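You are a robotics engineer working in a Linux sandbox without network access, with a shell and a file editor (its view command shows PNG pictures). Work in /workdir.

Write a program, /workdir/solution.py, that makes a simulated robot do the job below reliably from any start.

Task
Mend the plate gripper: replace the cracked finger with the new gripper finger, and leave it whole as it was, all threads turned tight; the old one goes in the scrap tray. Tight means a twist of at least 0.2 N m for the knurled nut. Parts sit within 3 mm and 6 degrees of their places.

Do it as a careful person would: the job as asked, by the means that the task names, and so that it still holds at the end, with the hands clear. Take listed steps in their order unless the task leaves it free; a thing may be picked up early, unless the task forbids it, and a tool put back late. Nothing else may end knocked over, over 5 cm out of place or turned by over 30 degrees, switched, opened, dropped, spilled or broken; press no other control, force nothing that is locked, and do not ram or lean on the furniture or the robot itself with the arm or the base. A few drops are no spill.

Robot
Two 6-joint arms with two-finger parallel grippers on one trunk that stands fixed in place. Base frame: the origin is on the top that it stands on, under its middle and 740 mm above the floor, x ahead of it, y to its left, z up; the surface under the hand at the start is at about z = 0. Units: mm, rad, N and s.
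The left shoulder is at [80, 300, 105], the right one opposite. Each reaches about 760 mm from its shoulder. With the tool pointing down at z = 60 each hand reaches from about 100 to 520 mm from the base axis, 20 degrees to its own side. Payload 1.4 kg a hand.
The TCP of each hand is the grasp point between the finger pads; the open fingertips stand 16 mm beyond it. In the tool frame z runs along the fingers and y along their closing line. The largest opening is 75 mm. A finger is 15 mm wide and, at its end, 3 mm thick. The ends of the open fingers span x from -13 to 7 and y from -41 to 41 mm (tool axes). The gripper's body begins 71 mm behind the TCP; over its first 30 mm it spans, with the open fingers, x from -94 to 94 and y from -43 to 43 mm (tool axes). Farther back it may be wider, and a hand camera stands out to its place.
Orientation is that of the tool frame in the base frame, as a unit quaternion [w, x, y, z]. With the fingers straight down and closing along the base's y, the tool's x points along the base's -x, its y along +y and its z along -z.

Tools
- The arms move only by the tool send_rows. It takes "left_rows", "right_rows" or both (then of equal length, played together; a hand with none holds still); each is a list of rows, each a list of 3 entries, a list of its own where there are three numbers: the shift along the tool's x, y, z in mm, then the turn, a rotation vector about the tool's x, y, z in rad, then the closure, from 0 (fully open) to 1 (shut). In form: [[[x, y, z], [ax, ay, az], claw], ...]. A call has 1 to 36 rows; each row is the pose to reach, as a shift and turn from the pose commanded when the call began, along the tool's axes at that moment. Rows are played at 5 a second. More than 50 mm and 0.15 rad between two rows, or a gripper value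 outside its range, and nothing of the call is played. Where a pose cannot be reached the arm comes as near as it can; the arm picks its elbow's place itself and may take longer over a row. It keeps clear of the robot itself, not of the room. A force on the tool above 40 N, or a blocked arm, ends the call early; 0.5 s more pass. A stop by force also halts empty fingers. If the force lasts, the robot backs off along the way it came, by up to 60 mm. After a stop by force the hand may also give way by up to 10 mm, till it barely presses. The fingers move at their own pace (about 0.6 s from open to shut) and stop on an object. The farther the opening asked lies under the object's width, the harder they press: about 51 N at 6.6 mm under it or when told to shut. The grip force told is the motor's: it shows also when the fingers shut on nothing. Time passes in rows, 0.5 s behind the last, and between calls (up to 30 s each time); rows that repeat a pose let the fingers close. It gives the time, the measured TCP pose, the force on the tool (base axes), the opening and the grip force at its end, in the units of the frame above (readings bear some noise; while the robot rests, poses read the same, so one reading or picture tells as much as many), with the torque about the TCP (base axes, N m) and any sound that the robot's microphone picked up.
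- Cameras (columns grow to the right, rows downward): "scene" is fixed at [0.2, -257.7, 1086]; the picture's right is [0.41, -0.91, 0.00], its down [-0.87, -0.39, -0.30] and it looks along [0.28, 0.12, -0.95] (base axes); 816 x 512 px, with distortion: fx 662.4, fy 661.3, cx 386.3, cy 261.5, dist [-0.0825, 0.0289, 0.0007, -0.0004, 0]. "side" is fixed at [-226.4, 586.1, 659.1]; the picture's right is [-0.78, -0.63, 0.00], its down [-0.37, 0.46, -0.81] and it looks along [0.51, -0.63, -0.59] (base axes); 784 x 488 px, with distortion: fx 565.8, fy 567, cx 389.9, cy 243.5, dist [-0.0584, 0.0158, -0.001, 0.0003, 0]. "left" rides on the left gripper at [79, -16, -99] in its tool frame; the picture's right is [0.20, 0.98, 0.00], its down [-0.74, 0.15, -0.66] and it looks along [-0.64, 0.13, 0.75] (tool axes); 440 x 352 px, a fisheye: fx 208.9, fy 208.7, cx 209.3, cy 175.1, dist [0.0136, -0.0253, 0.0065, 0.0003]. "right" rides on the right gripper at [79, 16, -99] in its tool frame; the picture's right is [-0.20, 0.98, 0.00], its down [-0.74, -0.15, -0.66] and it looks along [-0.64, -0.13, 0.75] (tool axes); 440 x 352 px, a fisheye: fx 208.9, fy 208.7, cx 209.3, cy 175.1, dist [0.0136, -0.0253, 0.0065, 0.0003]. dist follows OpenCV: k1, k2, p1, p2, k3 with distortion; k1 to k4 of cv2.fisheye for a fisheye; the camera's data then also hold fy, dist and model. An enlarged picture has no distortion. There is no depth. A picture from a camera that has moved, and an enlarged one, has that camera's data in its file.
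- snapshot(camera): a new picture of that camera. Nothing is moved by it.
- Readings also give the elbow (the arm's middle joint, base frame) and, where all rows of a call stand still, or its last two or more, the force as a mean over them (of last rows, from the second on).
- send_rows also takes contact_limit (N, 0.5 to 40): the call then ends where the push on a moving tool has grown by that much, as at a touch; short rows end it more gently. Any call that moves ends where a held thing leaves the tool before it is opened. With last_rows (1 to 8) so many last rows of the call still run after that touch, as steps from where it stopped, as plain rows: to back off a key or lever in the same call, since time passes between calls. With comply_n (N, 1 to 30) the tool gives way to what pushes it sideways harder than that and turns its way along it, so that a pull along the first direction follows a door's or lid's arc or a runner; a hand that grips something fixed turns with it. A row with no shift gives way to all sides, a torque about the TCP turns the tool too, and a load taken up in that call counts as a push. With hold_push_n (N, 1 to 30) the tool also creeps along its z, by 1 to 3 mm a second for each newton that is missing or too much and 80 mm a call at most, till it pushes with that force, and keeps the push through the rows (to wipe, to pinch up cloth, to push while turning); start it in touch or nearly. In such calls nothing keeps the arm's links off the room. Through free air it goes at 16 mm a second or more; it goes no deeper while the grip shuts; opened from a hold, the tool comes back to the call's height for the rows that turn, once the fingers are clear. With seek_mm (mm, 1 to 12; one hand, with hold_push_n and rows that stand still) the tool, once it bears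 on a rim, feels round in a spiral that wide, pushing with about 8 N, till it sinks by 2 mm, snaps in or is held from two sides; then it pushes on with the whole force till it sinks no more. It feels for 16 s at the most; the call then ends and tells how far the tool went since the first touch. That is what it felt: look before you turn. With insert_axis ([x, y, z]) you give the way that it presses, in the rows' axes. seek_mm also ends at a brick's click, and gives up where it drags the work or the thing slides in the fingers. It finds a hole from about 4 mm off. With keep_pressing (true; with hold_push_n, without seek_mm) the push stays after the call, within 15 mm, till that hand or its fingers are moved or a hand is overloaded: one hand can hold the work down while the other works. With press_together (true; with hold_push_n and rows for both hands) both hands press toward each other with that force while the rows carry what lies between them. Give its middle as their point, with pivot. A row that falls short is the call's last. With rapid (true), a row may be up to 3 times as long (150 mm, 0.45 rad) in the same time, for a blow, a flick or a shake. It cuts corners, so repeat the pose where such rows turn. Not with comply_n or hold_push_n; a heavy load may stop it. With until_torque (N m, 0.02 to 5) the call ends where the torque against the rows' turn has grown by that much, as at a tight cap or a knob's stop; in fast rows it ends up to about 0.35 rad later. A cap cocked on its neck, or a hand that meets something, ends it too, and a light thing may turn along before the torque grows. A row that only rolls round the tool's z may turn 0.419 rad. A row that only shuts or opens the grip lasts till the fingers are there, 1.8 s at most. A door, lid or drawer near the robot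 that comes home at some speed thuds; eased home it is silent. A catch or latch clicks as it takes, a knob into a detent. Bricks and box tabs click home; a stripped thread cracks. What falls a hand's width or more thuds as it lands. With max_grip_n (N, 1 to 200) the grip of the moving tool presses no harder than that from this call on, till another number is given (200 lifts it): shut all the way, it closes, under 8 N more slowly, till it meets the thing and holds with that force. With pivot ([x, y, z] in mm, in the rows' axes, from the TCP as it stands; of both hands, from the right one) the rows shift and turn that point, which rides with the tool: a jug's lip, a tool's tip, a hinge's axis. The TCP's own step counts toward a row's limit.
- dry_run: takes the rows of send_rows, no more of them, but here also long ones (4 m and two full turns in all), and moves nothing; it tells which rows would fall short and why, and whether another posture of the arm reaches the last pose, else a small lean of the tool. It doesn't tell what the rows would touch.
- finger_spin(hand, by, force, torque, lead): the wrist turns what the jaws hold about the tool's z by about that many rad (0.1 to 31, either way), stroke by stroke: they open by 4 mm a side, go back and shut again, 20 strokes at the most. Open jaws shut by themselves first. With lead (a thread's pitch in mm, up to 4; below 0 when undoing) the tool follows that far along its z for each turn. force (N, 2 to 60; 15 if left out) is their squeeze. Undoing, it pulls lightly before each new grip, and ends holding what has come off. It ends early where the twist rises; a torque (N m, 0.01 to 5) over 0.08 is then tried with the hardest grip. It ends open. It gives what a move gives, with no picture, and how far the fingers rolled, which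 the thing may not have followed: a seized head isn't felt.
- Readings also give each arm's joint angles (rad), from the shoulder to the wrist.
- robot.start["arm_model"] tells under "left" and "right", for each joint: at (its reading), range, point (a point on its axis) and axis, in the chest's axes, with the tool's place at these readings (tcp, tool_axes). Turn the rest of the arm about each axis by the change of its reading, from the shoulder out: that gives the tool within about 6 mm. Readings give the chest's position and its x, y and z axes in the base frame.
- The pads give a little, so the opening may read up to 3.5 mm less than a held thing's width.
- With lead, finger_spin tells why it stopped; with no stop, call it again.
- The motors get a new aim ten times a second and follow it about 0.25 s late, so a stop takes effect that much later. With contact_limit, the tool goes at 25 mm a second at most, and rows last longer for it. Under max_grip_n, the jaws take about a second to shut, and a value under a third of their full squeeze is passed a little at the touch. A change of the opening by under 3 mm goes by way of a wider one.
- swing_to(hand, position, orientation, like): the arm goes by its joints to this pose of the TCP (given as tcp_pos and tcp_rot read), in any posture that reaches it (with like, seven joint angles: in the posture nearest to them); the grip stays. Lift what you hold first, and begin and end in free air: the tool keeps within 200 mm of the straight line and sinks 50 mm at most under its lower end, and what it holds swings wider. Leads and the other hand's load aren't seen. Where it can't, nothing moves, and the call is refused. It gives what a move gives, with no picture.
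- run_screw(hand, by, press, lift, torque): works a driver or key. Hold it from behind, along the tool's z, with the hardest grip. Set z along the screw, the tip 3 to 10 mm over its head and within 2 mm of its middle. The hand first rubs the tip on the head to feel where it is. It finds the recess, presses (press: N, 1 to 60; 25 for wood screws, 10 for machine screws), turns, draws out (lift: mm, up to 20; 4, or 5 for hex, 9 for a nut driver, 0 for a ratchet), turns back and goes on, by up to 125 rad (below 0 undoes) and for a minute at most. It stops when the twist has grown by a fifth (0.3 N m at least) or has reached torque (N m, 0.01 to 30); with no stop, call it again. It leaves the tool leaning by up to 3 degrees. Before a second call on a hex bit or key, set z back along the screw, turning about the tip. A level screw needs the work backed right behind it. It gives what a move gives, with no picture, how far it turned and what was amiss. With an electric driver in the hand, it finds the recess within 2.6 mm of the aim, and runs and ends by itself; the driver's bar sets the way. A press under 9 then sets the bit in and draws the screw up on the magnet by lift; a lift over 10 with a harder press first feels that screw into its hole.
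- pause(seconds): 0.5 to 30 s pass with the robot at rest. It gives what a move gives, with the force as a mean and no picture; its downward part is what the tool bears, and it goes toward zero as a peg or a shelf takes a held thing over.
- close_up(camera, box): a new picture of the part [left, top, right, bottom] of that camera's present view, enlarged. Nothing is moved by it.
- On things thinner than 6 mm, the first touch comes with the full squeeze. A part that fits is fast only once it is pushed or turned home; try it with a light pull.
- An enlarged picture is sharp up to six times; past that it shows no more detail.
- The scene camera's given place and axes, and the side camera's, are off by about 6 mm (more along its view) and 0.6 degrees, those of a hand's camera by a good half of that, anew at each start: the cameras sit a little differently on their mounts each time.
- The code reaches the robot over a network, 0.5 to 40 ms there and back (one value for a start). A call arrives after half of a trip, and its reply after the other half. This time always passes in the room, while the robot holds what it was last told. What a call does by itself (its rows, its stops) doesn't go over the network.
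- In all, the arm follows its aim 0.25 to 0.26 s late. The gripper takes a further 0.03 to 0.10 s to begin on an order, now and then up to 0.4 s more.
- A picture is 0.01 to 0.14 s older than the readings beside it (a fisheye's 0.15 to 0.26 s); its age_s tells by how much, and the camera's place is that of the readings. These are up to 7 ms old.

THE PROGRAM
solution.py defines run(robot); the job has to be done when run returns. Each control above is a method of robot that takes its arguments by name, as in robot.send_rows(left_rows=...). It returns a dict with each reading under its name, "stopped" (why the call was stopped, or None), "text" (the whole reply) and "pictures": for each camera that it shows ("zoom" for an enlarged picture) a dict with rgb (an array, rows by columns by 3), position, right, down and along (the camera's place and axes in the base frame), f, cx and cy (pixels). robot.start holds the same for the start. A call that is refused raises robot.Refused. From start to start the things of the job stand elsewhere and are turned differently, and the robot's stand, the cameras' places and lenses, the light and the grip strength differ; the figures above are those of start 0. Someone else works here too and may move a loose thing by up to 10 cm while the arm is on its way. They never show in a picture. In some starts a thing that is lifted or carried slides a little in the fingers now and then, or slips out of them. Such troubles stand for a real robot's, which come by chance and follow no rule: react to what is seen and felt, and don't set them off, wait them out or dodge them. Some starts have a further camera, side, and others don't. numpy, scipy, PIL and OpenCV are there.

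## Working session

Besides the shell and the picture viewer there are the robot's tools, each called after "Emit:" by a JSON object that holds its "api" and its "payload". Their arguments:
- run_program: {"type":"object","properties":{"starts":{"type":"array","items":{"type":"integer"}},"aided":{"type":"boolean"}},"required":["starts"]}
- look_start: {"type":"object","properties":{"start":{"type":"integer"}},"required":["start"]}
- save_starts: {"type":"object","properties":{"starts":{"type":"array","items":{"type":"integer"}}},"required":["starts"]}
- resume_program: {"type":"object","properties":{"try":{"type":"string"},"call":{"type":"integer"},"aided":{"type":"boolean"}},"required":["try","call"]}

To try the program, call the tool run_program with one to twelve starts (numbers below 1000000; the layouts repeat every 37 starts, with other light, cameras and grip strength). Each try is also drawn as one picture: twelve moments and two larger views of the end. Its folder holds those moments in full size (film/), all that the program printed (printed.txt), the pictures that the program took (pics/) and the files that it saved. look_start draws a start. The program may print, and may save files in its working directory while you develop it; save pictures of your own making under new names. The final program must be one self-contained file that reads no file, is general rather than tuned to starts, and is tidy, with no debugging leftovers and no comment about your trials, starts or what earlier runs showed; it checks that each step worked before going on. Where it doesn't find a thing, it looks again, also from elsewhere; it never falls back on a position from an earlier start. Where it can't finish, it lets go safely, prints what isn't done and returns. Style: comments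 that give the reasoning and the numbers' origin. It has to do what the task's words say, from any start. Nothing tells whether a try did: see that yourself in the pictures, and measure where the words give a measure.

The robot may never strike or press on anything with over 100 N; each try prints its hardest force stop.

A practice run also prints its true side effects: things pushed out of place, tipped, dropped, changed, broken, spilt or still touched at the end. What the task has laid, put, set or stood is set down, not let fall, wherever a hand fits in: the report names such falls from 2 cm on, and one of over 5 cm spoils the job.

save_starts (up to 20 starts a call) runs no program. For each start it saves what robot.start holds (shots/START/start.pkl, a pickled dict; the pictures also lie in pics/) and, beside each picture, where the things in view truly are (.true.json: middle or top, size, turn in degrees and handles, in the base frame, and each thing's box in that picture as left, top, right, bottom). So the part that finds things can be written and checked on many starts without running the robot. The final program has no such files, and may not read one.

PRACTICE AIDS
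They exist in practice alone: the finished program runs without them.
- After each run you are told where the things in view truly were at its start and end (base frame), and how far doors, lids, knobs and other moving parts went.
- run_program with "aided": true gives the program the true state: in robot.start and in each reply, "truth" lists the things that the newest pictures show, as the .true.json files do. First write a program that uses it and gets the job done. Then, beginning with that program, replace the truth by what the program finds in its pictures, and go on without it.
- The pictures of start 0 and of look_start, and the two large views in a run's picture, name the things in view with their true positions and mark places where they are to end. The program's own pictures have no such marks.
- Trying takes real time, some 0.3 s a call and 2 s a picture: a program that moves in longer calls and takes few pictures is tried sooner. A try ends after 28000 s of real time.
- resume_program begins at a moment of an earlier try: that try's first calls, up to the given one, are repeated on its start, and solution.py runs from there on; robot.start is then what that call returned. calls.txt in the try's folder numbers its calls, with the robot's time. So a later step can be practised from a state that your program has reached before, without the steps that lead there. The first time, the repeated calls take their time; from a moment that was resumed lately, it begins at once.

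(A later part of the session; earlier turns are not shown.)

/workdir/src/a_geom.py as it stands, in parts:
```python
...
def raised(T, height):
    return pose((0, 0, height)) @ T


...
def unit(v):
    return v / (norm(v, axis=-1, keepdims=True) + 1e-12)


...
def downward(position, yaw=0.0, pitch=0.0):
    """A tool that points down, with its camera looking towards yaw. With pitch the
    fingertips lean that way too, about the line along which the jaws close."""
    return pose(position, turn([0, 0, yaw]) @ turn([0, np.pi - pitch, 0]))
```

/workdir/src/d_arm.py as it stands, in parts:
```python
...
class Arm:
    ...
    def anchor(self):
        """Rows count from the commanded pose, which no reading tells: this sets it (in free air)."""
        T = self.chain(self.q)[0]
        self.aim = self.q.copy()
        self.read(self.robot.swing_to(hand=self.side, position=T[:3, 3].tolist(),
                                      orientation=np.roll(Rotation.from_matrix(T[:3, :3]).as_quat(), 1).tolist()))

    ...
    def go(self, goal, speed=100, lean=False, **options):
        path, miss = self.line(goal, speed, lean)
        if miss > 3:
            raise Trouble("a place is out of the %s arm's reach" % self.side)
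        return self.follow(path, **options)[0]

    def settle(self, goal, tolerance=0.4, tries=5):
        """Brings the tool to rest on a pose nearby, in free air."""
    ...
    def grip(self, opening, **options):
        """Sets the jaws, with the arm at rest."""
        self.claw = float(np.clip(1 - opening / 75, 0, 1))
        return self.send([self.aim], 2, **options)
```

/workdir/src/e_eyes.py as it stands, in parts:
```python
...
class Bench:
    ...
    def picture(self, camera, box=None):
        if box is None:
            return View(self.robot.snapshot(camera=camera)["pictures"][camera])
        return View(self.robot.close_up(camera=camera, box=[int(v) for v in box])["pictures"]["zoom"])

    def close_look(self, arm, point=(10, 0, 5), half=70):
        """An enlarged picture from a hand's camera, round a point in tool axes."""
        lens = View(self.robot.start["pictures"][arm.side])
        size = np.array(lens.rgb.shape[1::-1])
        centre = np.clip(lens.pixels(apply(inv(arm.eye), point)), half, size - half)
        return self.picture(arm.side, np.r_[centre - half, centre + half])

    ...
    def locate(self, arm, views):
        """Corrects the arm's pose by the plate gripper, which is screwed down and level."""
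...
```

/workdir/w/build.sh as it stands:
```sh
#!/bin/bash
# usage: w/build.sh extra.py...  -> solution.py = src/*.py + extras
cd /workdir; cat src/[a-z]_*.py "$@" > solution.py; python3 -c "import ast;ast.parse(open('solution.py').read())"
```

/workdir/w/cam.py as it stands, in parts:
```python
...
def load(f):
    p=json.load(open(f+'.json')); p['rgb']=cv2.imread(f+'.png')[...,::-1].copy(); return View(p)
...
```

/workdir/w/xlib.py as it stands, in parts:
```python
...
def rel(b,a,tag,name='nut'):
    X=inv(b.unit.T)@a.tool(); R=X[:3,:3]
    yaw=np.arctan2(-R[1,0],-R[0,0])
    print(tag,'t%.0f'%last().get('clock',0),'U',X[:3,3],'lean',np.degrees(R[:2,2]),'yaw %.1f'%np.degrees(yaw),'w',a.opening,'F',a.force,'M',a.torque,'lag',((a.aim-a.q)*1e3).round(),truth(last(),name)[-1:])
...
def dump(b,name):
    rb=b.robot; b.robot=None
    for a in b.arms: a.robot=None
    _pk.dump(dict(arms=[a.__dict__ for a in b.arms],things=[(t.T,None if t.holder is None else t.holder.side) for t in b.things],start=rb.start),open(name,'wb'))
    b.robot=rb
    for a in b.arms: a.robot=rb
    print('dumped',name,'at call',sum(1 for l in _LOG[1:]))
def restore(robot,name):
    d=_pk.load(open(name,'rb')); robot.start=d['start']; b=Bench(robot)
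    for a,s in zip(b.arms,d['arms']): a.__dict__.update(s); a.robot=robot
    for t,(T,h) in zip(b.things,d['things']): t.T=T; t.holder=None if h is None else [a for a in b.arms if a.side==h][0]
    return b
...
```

Emit:
{"api": "run_program", "payload": {"starts": [0], "aided": true}}

```text
start 0: the program ran to its end; ended at 218 s after 109 calls; force stops 0; side effects: none; picture: runs/014_start0/film.png
truly, at the start (base frame, mm): gripper finger middle [257.0, 58.0, 42.0], turned 90.0 degrees; finger clamp middle [307.0, 58.0, 52.0], turned -90.0 degrees; gripper finger middle [261.0, -190.0, 23.0], turned -122.0 degrees; finger clamp middle [307.0, -58.0, 52.0], turned -90.0 degrees; knurled nut middle [318.0, 58.0, 65.0], turned -90.0 degrees; knurled nut middle [318.0, -58.0, 65.0], turned -90.0 degrees; cracked finger middle [257.0, -58.0, 42.0], turned -90.0 degrees; scrap top [319.0, 237.0, 4.0], turned -120.0 degrees; scrap tray middle [319.0, 237.0, 15.0], turned -120.0 degrees; leaflet middle [559.0, -326.0, 133.0], turned -80.0 degrees; spares rest middle [262.0, -191.0, 9.0], turned -122.0 degrees
truly, at the end (base frame, mm): gripper finger middle [257.0, 58.0, 42.0], turned 90.0 degrees; finger clamp middle [307.0, 58.0, 52.0], turned -90.0 degrees; gripper finger middle [261.0, -190.0, 23.0], turned -122.0 degrees; finger clamp middle [322.0, -132.0, 5.0], turned -89.0 degrees; knurled nut middle [318.0, 58.0, 65.0], turned -90.0 degrees; knurled nut middle [398.0, -133.0, 9.0], turned -128.0 degrees; cracked finger middle [256.0, -57.0, 57.0], turned -91.0 degrees; scrap top [319.0, 237.0, 4.0], turned -120.0 degrees; scrap tray middle [319.0, 237.0, 15.0], turned -120.0 degrees; spares rest middle [262.0, -191.0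, 9.0], turned -122.0 degrees; leaflet middle [571.0, -326.0, 133.0], turned -83.0 degrees
] [-0.3 -0.   0.3]
over clamp t0 U [-9.57  1.4  87.62] lean [-0.25 -0.07] yaw -0.1 w 45.5 F [7.5 5.8 2.3] M [-0.02  0.12  0.11] lag [  6. -31.  21. -19.  14.  16.] [([307.0, -58.0, 52.0], -90.0, 0)]
   fit008 n=3722 share 0.76 cnt 536 d [-1.9 -0.2  0.1] [0.2 0.3 0.3]
at clamp t0 U [-9.34  0.64 63.54] lean [ 0.21 -0.  ] yaw -0.2 w 45.5 F [-1.5 -0.6 -3. ] M [ 0.   -0.07 -0.03] lag [  1. -26. -14.   9. -10.  -9.] [([307.0, -58.0, 52.0], -90.0, 0)]
grip t195 U [-9.2   0.74 63.82] lean [0.22 0.02] yaw -0.2 w 24.9 F [-0.8 -1.1  0.2] M [-0.03 -0.12 -0.07] lag [  1. -27. -12.   8. -10.  -9.] [([307.0, -58.0, 52.0], -90.0, 0)]
lift t197 U [-11.18  -0.57  87.15] lean [-0.26 -0.35] yaw -0.1 w 24.9 F [-0.3 -1.7 -4.6] M [ 0.06 -0.1  -0.08] lag [  5. -32. -18.  12. -12. -10.] [([305.0, -59.0, 75.0], -90.0, 0)]
   fit009 n=3722 share 0.72 cnt 634 d [-0.2 -0.1  0.3] [-0.2  0.2  0.1]
dumped state2.pkl at call 89
   fit010 n=3722 share 0.70 cnt 350 d [ 2.2 -1.3 -1. ] [-0.1 -0.2 -0.5]
over table t0 U [  5.33 -73.5   30.04] lean [-0.34 -0.31] yaw 0.6 w 24.9 F [-0.2  0.2  2.2] M [-0.12  0.05 -0.1 ] lag [ -6.  20.   8. -14. -15. -13.] [([321.0, -132.0, 19.0], -89.0, 1)]
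down t203 U [  6.17 -73.4   16.13] lean [-0.5  -0.32] yaw 0.5 w 24.9 F [2.4 3.4 7. ] M [-0.05 -0.08 -0.04] lag [ -9.  21.  21. -31. -11. -10.] [([322.0, -132.0, 5.0], -89.0, 1)]
open t204 U [  5.89 -75.74  14.88] lean [-0.67 -0.37] yaw 0.3 w 45.1 F [2.5 0.8 5.8] M [-0.01 -0.02 -0.08] lag [ -3.  22.  14. -28. -11.  -8.] [([322.0, -132.0, 5.0], -89.0, 0)]
   fit011 n=3722 share 0.75 cnt 702 d [-2.   0.9  0.4] [-0.3  0.2  0.1]
over finger t0 U [-19.65  -1.65  84.13] lean [-0.07  0.17] yaw -0.3 w 45.0 F [-6.3 -5.8 -2.6] M [ 0.   -0.06  0.12] lag [  5.  21. -22.  12.  -7.  12.] [([256.0, -58.0, 42.0], -90.0, 0)]
   fit012 n=3722 share 0.82 cnt 532 d [0.8 1.5 0. ] [ 0.7 -0.2  0.2]
at finger t0 U [-20.48  -1.19  52.62] lean [-0.29 -0.2 ] yaw -0.2 w 45.0 F [-0.3 -1.4 -3.4] M [-0.09  0.05  0.04] lag [ 14. -25. -22. -13.  -3.  11.] [([256.0, -58.0, 42.0], -90.0, 0)]
grip t215 U [-20.33   0.38  52.85] lean [-0.13  0.08] yaw -0.2 w 23.3 F [ 0.2 -1.5 -0.1] M [ 0.07 -0.01  0.01] lag [ 12. -25. -21.  -9.  -1.  10.] [([257.0, -58.0, 42.0], -90.0, 0)]
lift t218 U [-18.84  -0.55  94.34] lean [0.27 0.01] yaw -0.1 w 3.8 F [-0.2  0.1 -4.3] M [ 0.1   0.   -0.03] lag [  3. -24. -25.  16.   9.  -8.] [([256.0, -57.0, 57.0], -91.0, 16)]
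   fit013 n=3722 share 0.67 cnt 674 d [ 0.5 -2.   0.4] [-0.5  0.  -0.1]
dumped state3.pkl at call 109
```

```bash
cd /workdir && cut -c1-200 runs/014_start0/printed.txt | head -32; ls runs/014_start0/pics | grep png
```

```text
   fit001 n=1216 share 0.98 cnt 131 d [ 2.8 -2.3 -2.4] [ 0.5  0.  -0.2]
   fit002 n=3722 share 0.81 cnt 720 d [ -5.2 -12.6   1.2] [-2.2  2.3 -4.5]
first t0 U [-22.26   7.36 124.1 ] lean [1.75 2.27] yaw 4.6 w 74.9 F [-6.4 -6.6 -3.7] M [ 0.01 -0.1   0.06] lag [  5.  17. -17.   8.  -8.  15.] [([318.0, -58.0, 65.0], -90.0, 0)]
   fit003 n=3722 share 0.83 cnt 479 d [ 4.3  1.  -0.2] [ 0.2 -0.5 -0.3]
hover t0 U [-3.9  -0.66 99.63] lean [-0.47 -0.21] yaw -56.8 w 44.9 F [5.4 4.4 1.4] M [-0.13  0.07  0.04] lag [ -7. -22.  12. -14. -16.  17.] [([318.0, -58.0, 65.0], -90.0, 0)]
   fit004 n=3722 share 0.81 cnt 425 d [ 1.4 -0.3 -0.4] [-0.3 -0.4  0.1]
down t0 U [-0.89  0.62 75.74] lean [-0.19 -0.13] yaw -57.5 w 44.9 F [ 0.  -0.1  3.4] M [0.03 0.15 0.05] lag [-10.  17.  17. -17.  10.   8.] [([318.0, -58.0, 65.0], -90.0, 0)]
turn 1.5 t22 U [-0.07 -2.29 77.11] lean [ 0.1  -0.87] yaw 130.0 w 25.8 F [3.4 3.7 0.1] M [ 0.42 -0.75 -0.05] lag [  5. -31.  13. -14. -11. -45.] [([318.0, -58.0, 66.0], 97.0, 0)]
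   [13 send_rows t=22.9] None ["right hand out of reach, approached as far as the arm can: row 1 (row 1: the arm can't take that pose from this posture; short by 0.0 mm and 0.052 rad)"]
turn 0.9 t35 U [-0.09 -2.36 76.92] lean [ 0.11 -0.93] yaw 130.0 w 25.9 F [ 3.1  4.3 -1. ] M [ 0.41 -0.64 -0.09] lag [  5. -32.  11. -12.   4. -45.] [([318.0, -58.0, 66.0], -76.0, 0)]
   [18 send_rows t=36.2] None ["right hand out of reach, approached as far as the arm can: row 1 (row 1: the arm can't take that pose from this posture; short by 0.0 mm and 0.052 rad)"]
turn 1.1 t48 U [-0.53 -1.66 77.36] lean [ 0.08 -0.73] yaw 131.0 w 25.1 F [4.1 5.4 0.1] M [ 0.23 -0.47 -0.1 ] lag [  4. -27.   5.  -8.   7. -29.] [([318.0, -58.0, 67.0], 113.0, 0)]
turn 1.0 t62 U [-0.06 -2.38 79.35] lean [ 0.24 -0.74] yaw 130.8 w 25.5 F [3.7 4.  0.9] M [ 0.13 -0.45 -0.05] lag [  5. -25.   7. -11.   4. -31.] [([318.0, -58.0, 68.0], -61.0, 0)]
turn 1.1 t74 U [-0.15 -1.93 78.6 ] lean [ 0.13 -0.66] yaw 130.4 w 25.8 F [3.  4.6 0. ] M [ 0.34 -0.67 -0.1 ] lag [  5. -28.   6.  -8.   7. -38.] [([318.0, -58.0, 68.0], 126.0, 0)]
   [31 send_rows t=75.7] None ["right hand out of reach, approached as far as the arm can: row 1 (row 1: the arm can't take that pose from this posture; short by 0.0 mm and 0.052 rad)"]
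turn 1.3 t88 U [-0.55 -1.77 77.34] lean [ 0.28 -0.92] yaw 130.6 w 25.6 F [ 4.4  4.9 -0.2] M [ 0.25 -0.56 -0.11] lag [  2. -29.   1.  -2.   2. -39.] [([318.0, -58.0, 69.0], -46.0, 0)]
   [36 send_rows t=89.0] None ["right hand out of reach, approached as far as the arm can: row 1 (row 1: the arm can't take that pose from this posture; short by 0.0 mm and 0.052 rad)"]
turn 1.2 t101 U [-0.26 -1.68 79.53] lean [ 0.06 -0.78] yaw 130.6 w 25.4 F [ 3.1  3.4 -0.1] M [ 0.42 -0.56 -0.08] lag [  4. -30.   9. -11.   6. -35.] [([318.0, -58.0, 69.0], 143.0, 0)]
turn 1.1 t114 U [-0.64 -1.49 80.89] lean [ 0.18 -0.65] yaw 130.7 w 25.0 F [4.  4.2 1.2] M [ 0.19 -0.41 -0.11] lag [  3. -26.   6.  -9.   6. -34.] [([318.0, -58.0, 70.0], -30.0, 0)]
turn 1.0 t126 U [-0.16 -2.1  81.65] lean [ 0.15 -0.75] yaw 130.6 w 25.8 F [3.4 5.1 0.6] M [ 0.22 -0.46 -0.11] lag [  5. -27.   9. -12.   6. -34.] [([318.0, -58.0, 70.0], 159.0, 0)]
turn 1.5 t139 U [-0.17 -1.92 80.66] lean [ 0.11 -0.89] yaw 130.3 w 25.5 F [ 4.3  3.9 -0.9] M [ 0.58 -0.59 -0.11] lag [  4. -31.   9. -10.   5. -41.] [([318.0, -58.0, 71.0], -14.0, 0)]
   [53 send_rows t=140.7] None ["right hand out of reach, approached as far as the arm can: row 1 (row 1: the arm can't take that pose from this posture; short by 0.0 mm and 0.052 rad)"]
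turn 1.3 t153 U [-0.37 -1.72 81.24] lean [ 0.05 -0.79] yaw 130.5 w 25.1 F [ 2.7  4.6 -0.2] M [ 0.34 -0.53 -0.08] lag [  4. -30.   7.  -9.   6. -36.] [([318.0, -58.0, 71.0], 173.0, 0)]
   [58 send_rows t=154.0] None ["right hand out of reach, approached as far as the arm can: row 1 (row 1: the arm can't take that pose from this posture; short by 0.0 mm and 0.052 rad)"]
turn 3.5 t166 U [-0.08 -1.15 84.21] lean [ 0.13 -0.4 ] yaw 131.2 w 25.5 F [5.4 5.4 1.9] M [ 0.01  0.03 -0.08] lag [  5. -23.   9. -11.  10. -24.] [([319.0, -58.0, 74.0], 0.0, 1)]
pull t167 U [ 1.04 -0.98 89.33] lean [-0.27 -0.1 ] yaw 131.6 w 25.5 F [ 0.2  0.2 -3.8] M [ 0.   -0.14 -0.1 ] lag [ -1. -26. -20.  13. -13. -12.] [([319.0, -56.0, 79.0], 1.0, 0)]
lift t168 U [ 0.14 -0.12 97.87] lean [-0.17 -0.26] yaw 131.7 w 25.5 F [-0.2 -1.9 -5.5] M [0.13 0.06 0.06] lag [  6. -27. -21.  14.  15.  12.] [([319.0, -56.0, 88.0], 1.0, 1)]
lift t173 U [-0.29  0.05 97.32] lean [-0.51 -0.08] yaw 0.1 w 25.5 F [6.7 5.5 1.2] M [-0.08  0.05  0.1 ] lag [ -5. -28.  12. -14. -11.  16.] [([319.0, -57.0, 87.0], -131.0, 1)]
   fit005 n=3722 share 0.77 cnt 709 d [-1.9 -0.5  1.2] [ 0.   0.6 -0.2]
lift t0 U [ 0.77  0.59 96.15] lean [-0.06 -0.14] yaw 0.2 w 25.5 F [6.7 5.5 1.2] M [-0.08  0.05  0.1 ] lag [ -5. -28.  12. -14. -11.  16.] [([319.0, -57.0, 87.0], -131.0, 1)]
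dumped state1.pkl at call 67
   fit006 n=3722 share 0.62 cnt 220 d [ 0.4  1.1 -4.2] [ 0.6 -1.3 -0.2]
000_left.png
000_right.png
000_scene.png
000_side.png
003_zoom.png
006_right.png
010_right.png
012_right.png
088_right.png
089_zoom.png
093_right.png
094_zoom.png
100_right.png
101_zoom.png
108_right.png
110_zoom.png
113_right.png
114_zoom.png
117_right.png
123_right.png
124_zoom.png
129_right.png
131_zoom.png
133_right.png
134_zoom.png
135_zoom.png
```

```bash
cd /workdir && R=runs/014_start0/pics; python3 w/mont.py w/m.png 3 1 $R/114_zoom.png $R/124_zoom.png $R/131_zoom.png $R/089_zoom.png $R/134_zoom.png $R/135_zoom.png && python3 -c "
from PIL import Image; print(Image.open('/workdir/w/m.png').size)"; cat w/mont.py
```

```text
(2352, 976)
import sys, cv2, numpy as np
def mont(files,out,cols=3,scale=1.0):
    ims=[cv2.imread(f) if isinstance(f,str) else f for f in files]
    ims=[cv2.resize(i,None,fx=scale,fy=scale,interpolation=cv2.INTER_CUBIC if scale>1 else cv2.INTER_AREA) for i in ims]
    H=max(i.shape[0] for i in ims); W=max(i.shape[1] for i in ims)
    rows=(len(ims)+cols-1)//cols
    M=np.zeros((rows*H,cols*W,3),np.uint8)
    for k,i in enumerate(ims):
        M[k//cols*H:k//cols*H+i.shape[0],k%cols*W:k%cols*W+i.shape[1]]=i
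        if isinstance(files[k],str): cv2.putText(M,files[k].split('/')[-1][:-4],(k%cols*W+4,k//cols*H+16),0,0.5,(0,255,255),1)
    cv2.imwrite(out,M)
if __name__=='__main__':
    mont(sys.argv[4:],sys.argv[1],int(sys.argv[2]),float(sys.argv[3]))
```

```bash
cd /workdir && R=runs/014_start0/pics; python3 w/mont.py w/m.png 3 0.62 $R/114_zoom.png $R/124_zoom.png $R/131_zoom.png $R/089_zoom.png $R/134_zoom.png $R/135_zoom.png
```

```text
(no output)
```

View /workdir/w/m.png

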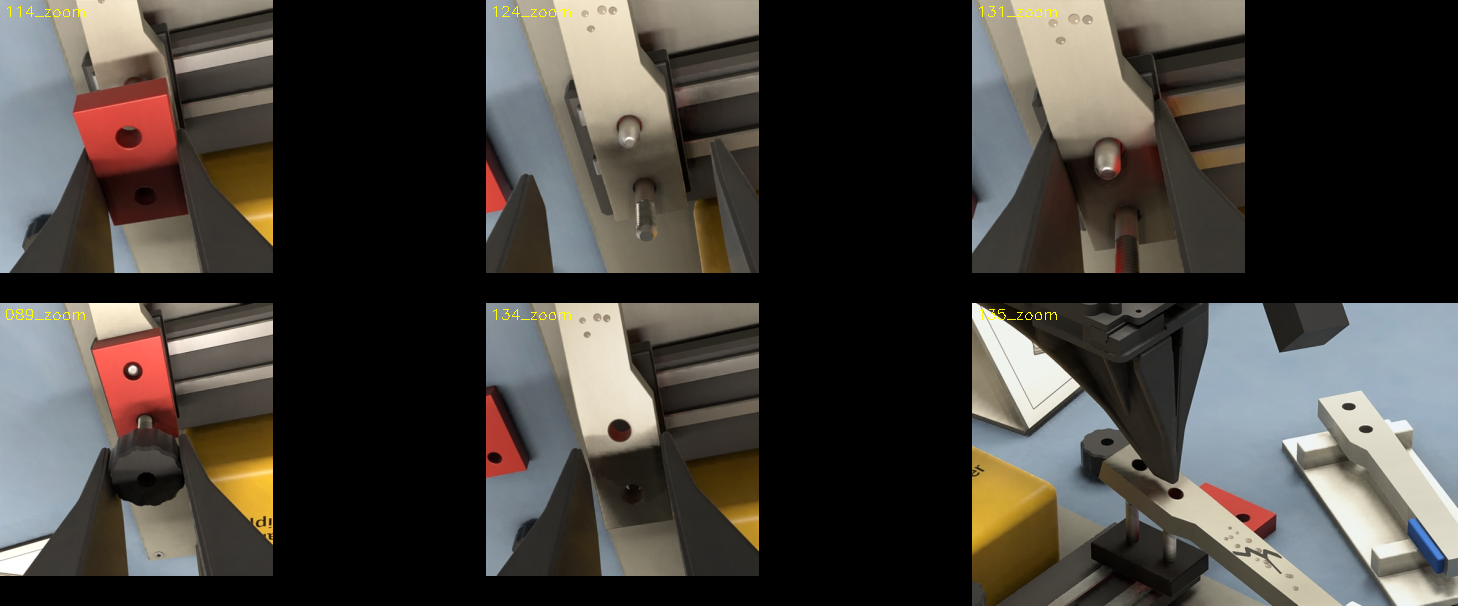

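```bash
cd /workdir
sed -n 87,91p runs/014_start0/calls.txt; cat > w/x8.py <<'E'
def run(robot):
    b=restore(robot,'/workdir/runs/014_start0/state2.pkl'); a=b.arms[0]; U=b.unit.T
    a.go(U@downward([10,-75,90])); a.go(U@downward([10,-75,13]),40); rel(b,a,'down','clamp'); a.grip(45)
    a.go(U@downward([10,-75,90])); a.go(U@downward([-57,-2,85]),hold=2); b.locate(a,[b.picture(a.side),b.close_look(a,(-45,0,30),50)]); rel(b,a,'over finger','cracked')
    G=U@downward([-57.5,-2,45])
    a.go(G,40); a.settle(G,.8); b.locate(a,[b.picture(a.side)]); rel(b,a,'at finger','cracked')
    a.grip(0); rel(b,a,'grip','cracked'); b.picture(a.side); b.close_look(a,(-45,0,0),40)
    dump(b,'state3.pkl')
    for z in (55,65,75,85):
        a.go(raised(G,z-45),30,hold=2); rel(b,a,'lift','cracked'); b.old.T=None; b.locate(a,[b.picture(a.side),b.close_look(a,(-45,0,z-55),40)])
    robot.close_up(camera='side',box=[350,190,450,265])
    robot.pause(seconds=10); rel(b,a,'wait','cracked'); b.picture(a.side)
    dump(b,'state4.pkl')
    a.go(U@downward([-57,-75,85]),hold=2); b.picture(a.side); b.close_look(a,(-45,75,30),40); rel(b,a,'aside','cracked')
    a.go(U@downward([-40,40,100],-1.2),hold=2); b.picture(a.side); b.close_look(a,(-45,20,50),40); rel(b,a,'aside','cracked')
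    a.go(U@downward([-10,-40,100],1.2),hold=2); b.picture(a.side); b.close_look(a,(-45,0,50),40); rel(b,a,'aside','cracked')
    robot.close_up(camera='side',box=[350,190,450,265])
E
w/build.sh w/xlib.py w/x8.py w/devhook.py
```

```text
87 197.1 s send_rows
88 197.1 s snapshot
89 197.1 s close_up
90 199.3 s send_rows
91 201.0 s send_rows
```

Emit:
{"api": "resume_program", "payload": {"try": "014_start0", "call": 89, "aided": true}}

```text
start 0: the program crashed; ended at 233 s after 32 calls; force stops 0; side effects: none; picture: runs/015_start0/film.png
truly, at the start (base frame, mm): gripper finger middle [257.0, 58.0, 42.0], turned 90.0 degrees; finger clamp middle [307.0, 58.0, 52.0], turned -90.0 degrees; gripper finger middle [261.0, -190.0, 23.0], turned -122.0 degrees; finger clamp middle [307.0, -58.0, 52.0], turned -90.0 degrees; knurled nut middle [318.0, 58.0, 65.0], turned -90.0 degrees; knurled nut middle [318.0, -58.0, 65.0], turned -90.0 degrees; cracked finger middle [257.0, -58.0, 42.0], turned -90.0 degrees; scrap top [319.0, 237.0, 4.0], turned -120.0 degrees; scrap tray middle [319.0, 237.0, 15.0], turned -120.0 degrees; leaflet middle [559.0, -326.0, 133.0], turned -80.0 degrees; spares rest middle [262.0, -191.0, 9.0], turned -122.0 degrees
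truly, at the end (base frame, mm): gripper finger middle [257.0, 58.0, 42.0], turned 90.0 degrees; finger clamp middle [307.0, 58.0, 52.0], turned -90.0 degrees; gripper finger middle [261.0, -190.0, 23.0], turned -121.0 degrees; finger clamp middle [323.0, -138.0, 5.0], turned -101.0 degrees; knurled nut middle [318.0, 58.0, 65.0], turned -90.0 degrees; knurled nut middle [401.0, -133.0, 9.0], turned -125.0 degrees; cracked finger middle [266.0, -121.0, 13.0], turned 102.0 degrees; scrap top [319.0, 237.0, 4.0], turned -120.0 degrees; spares rest middle [262.0, -191.0, 9.0], turned -122.0 degrees; scrap tray middle [319.0, 237.0, 15.0], turned -120.0 degrees; leaflet middle [571.0, -326.0, 133.0], turned -83.0 degrees
 17.9 F [-5.1 -5.7  0.4] M [0.11 0.05 0.  ] lag [  5.  18. -16.  -9.  10.   9.] [([257.0, -57.0, 42.0], -91.0, 0)]
dumped state3.pkl at call 13
lift t213 U [-58.17  -1.87  52.98] lean [-0.16  0.  ] yaw -0.2 w 17.9 F [ 0.1 -0.7 -5. ] M [ 0.06 -0.05  0.02] lag [  1. -28. -23.  16.  -8. -13.] [([257.0, -57.0, 48.0], -91.0, 0)]
   fit003 n=3722 share 0.77 cnt 602 d [-1.  -0.2  0.1] [0.5 0.3 0.2]
lift t215 U [-57.2   -2.43  63.57] lean [0.27 0.01] yaw -0.3 w 17.9 F [-0.1 -0.1 -4.5] M [-0.01 -0.08 -0.04] lag [  1. -23. -26.  19. -13. -13.] [([256.0, -58.0, 60.0], -90.0, 0)]
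   fit004 n=3722 share 0.70 cnt 592 d [ 0.6 -0.7 -0.2] [ 0.1  0.1 -0.1]
lift t217 U [-56.98  -1.41  72.86] lean [ 0.22 -0.18] yaw -0.1 w 17.9 F [-1.4 -1.5 -5.6] M [-0.06 -0.11 -0.05] lag [ -1. -30. -20.  17. -15. -14.] [([257.0, -57.0, 69.0], -90.0, 0)]
   fit005 n=3722 share 0.67 cnt 606 d [ 0.2 -0.4 -0. ] [0.  0.2 0.1]
lift t219 U [-57.16  -1.8   82.73] lean [ 0.23 -0.24] yaw -0.1 w 17.9 F [-0.8 -0.1 -5.8] M [-0.02 -0.11 -0.06] lag [ -2. -29. -22.  17. -16. -13.] [([257.0, -58.0, 79.0], -90.0, 0)]
   fit006 n=3722 share 0.67 cnt 647 d [-0.1 -1.4  1.9] [-1.  -0.3 -0.5]
wait t230 U [-56.64  -1.71  81.37] lean [-0.03  0.34] yaw 0.3 w 17.9 F [-0.8 -0.1 -5.8] M [-0.02 -0.11 -0.06] lag [ -2. -29. -22.  17. -16. -13.] [([258.0, -57.0, 80.0], -90.0, 0)]
dumped state4.pkl at call 28
   [29 send_rows t=232.4] stopped in row 7 (right hand): the held thing left the tool; the commanded pose is now the measured one ['stopped in row 7 (right hand): the held thing left the tool; the commanded pose is now the measured one']
aside t0 U [-59.2  -73.42  86.76] lean [ 0.09 -0.21] yaw 0.1 w 0.0 F [-0.4  0.2 -0.8] M [0.03 0.   0.01] lag [-0. -0.  0. -1.  0. -0.] [([266.0, -121.0, 13.0], 102.0, 149)]
Traceback (most recent call last):
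  File "solution.py", line 801, in run
    try: _run0(_Rec(robot))
         ~~~~~^^^^^^^^^^^^^
  File "solution.py", line 761, in run
    a.go(U@downward([-40,40,100],-1.2),hold=2); b.picture(a.side); b.close_look(a,(-45,20,50),40); rel(b,a,'aside','cracked')
    ~~~~^^^^^^^^^^^^^^^^^^^^^^^^^^^^^^^^^^^^^^
  File "solution.py", line 558, in go
    raise Trouble("a place is out of the %s arm's reach" % self.side)
<run_path>.Trouble: a place is out of the right arm's reach
```

```bash
cd /workdir && cat runs/015_start0/calls.txt | tail -8; ls runs/015_start0/film runs/015_start0/pics | grep png | tr '\n' ' '; python3 - <<'E'
import pickle
L=pickle.load(open('runs/015_start0/log.pkl','rb'))
print(L[29][2]['text']); print(L[29][1]); print(L[27][2]['text'])
E
```

```text
114 219.3 s close_up
115 219.6 s close_up
116 230.2 s pause
117 230.2 s snapshot
118 232.4 s send_rows
119 233.2 s swing_to
120 233.2 s snapshot
121 233.2 s close_up
00_0s.png 01_22s.png 02_35s.png 03_54s.png 04_74s.png 05_87s.png 06_107s.png 07_119s.png 08_151s.png 09_185s.png 10_209s.png 11_233s.png 115_zoom.png 121_right.png 122_zoom.png 126_right.png 128_right.png 129_zoom.png 131_right.png 132_zoom.png 134_right.png 135_zoom.png 137_right.png 138_zoom.png 140_right.png 141_zoom.png 142_zoom.png 145_right.png 149_right.png 150_zoom.png clock: 232.4
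left_tcp_pos: [398.0, 293.1, 113.7]
left_tcp_rot: [-0.004, -0.003, 1.0, -0.006]
left_contact_force: [0.0, -0.5, -0.7]
left_mean force: [-0.09, 0.2, -0.6]
left_torque: [0.02, 0.01, -0.02]
left_gripper_width: 75.1
left_grip_force: 0.1
left_joint angles: [0.012, 0.438, 0.0, 1.335, 1.377, 1.557, 0.016]
left_elbow: [189.6, 298.5, 343.9]
right_tcp_pos: [258.8, -137.8, 90.8]
right_tcp_rot: [-0.019, 0.041, 0.999, -0.021]
right_contact_force: [0.3, 0.5, 0.2]
right_mean force: [4.47, 3.99, 1.97]
right_torque: [0.01, 0.07, -0.03]
right_gripper_width: 0.0
right_grip_force: 35.5
right_joint angles: [0.586, 0.129, 0.0, 1.833, 1.236, 1.583, 0.668]
right_elbow: [104.3, -269.5, 364.4]
right joints allow a turn about the tool's z of: [1.396, -2.967]
chest position: [0.1, -0.0, 104.8]
chest axes: [[1.0, 0.0, 0.0], [0.0, 1.0, 0.0], [0.0, 0.0, 1.0]]
stopped in row 7 (right hand): the held thing left the tool; the commanded pose is now the measured one
{'right_rows': [[[-1.2394256872062215, -5.15333572588429, 10.451239375145576], [0.02956362693947473, -0.014898691613563072, 0.0015674803331866846], 1.0], [[-1.7223723588181201, -23.228942328090262, 9.858212450287894], [0.030857887842443966, -0.01350728848008765, 0.002983277515751839], 1.0], [[-2.179587258631045, -41.26369482575485, 9.248270238780847], [0.03207068892873796, -0.012003950748422509, 0.004397640641222239], 1.0], [[-2.612324343271041, -59.25240087451386, 8.619955510637936], [0.033186120361695826, -0.01038686135766495, 0.0058105160034646], 1.0], [[-3.0229092549143957, -77.18962964440459, 7.971785532006223], [0.03418655004736295, -0.0086569512358198, 0.007221884073209437], 1.0], [[-3.0229092549143957, -77.18962964440459, 7.971785532006223], [0.03418655004736295, -0.0086569512358198, 0.007221884073209437], 1.0], [[-3.0229092549143957, -77.18962964440459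, 7.971785532006223], [0.03418655004736295, -0.0086569512358198, 0.007221884073209437], 1.0]]}
clock: 230.2
left_tcp_pos: [398.0, 293.1, 113.7]
left_tcp_rot: [-0.004, -0.003, 1.0, -0.006]
left_contact_force: [0.5, 0.7, -0.7]
left_mean force: [-0.02, 0.04, -0.01]
left_torque: [0.02, -0.03, -0.03]
left_gripper_width: 75.1
left_grip_force: 0.1
left_joint angles: [0.012, 0.438, 0.0, 1.335, 1.377, 1.557, 0.016]
left_elbow: [189.6, 298.5, 343.9]
right_tcp_pos: [264.2, -66.6, 86.6]
right_tcp_rot: [-0.015, 0.039, 0.999, -0.017]
right_contact_force: [-0.8, 1.2, -4.1]
right_mean force: [-0.45, 0.33, -4.53]
right_torque: [0.01, -0.1, -0.06]
right_gripper_width: 17.8
right_grip_force: 51.0
right_joint angles: [0.749, 0.302, 0.0, 1.634, 1.25, 1.574, 0.827]
right_elbow: [133.7, -234.1, 356.1]
chest position: [0.1, -0.0, 104.8]
chest axes: [[1.0, 0.0, 0.0], [0.0, 1.0, 0.0], [0.0, 0.0, 1.0]]
```

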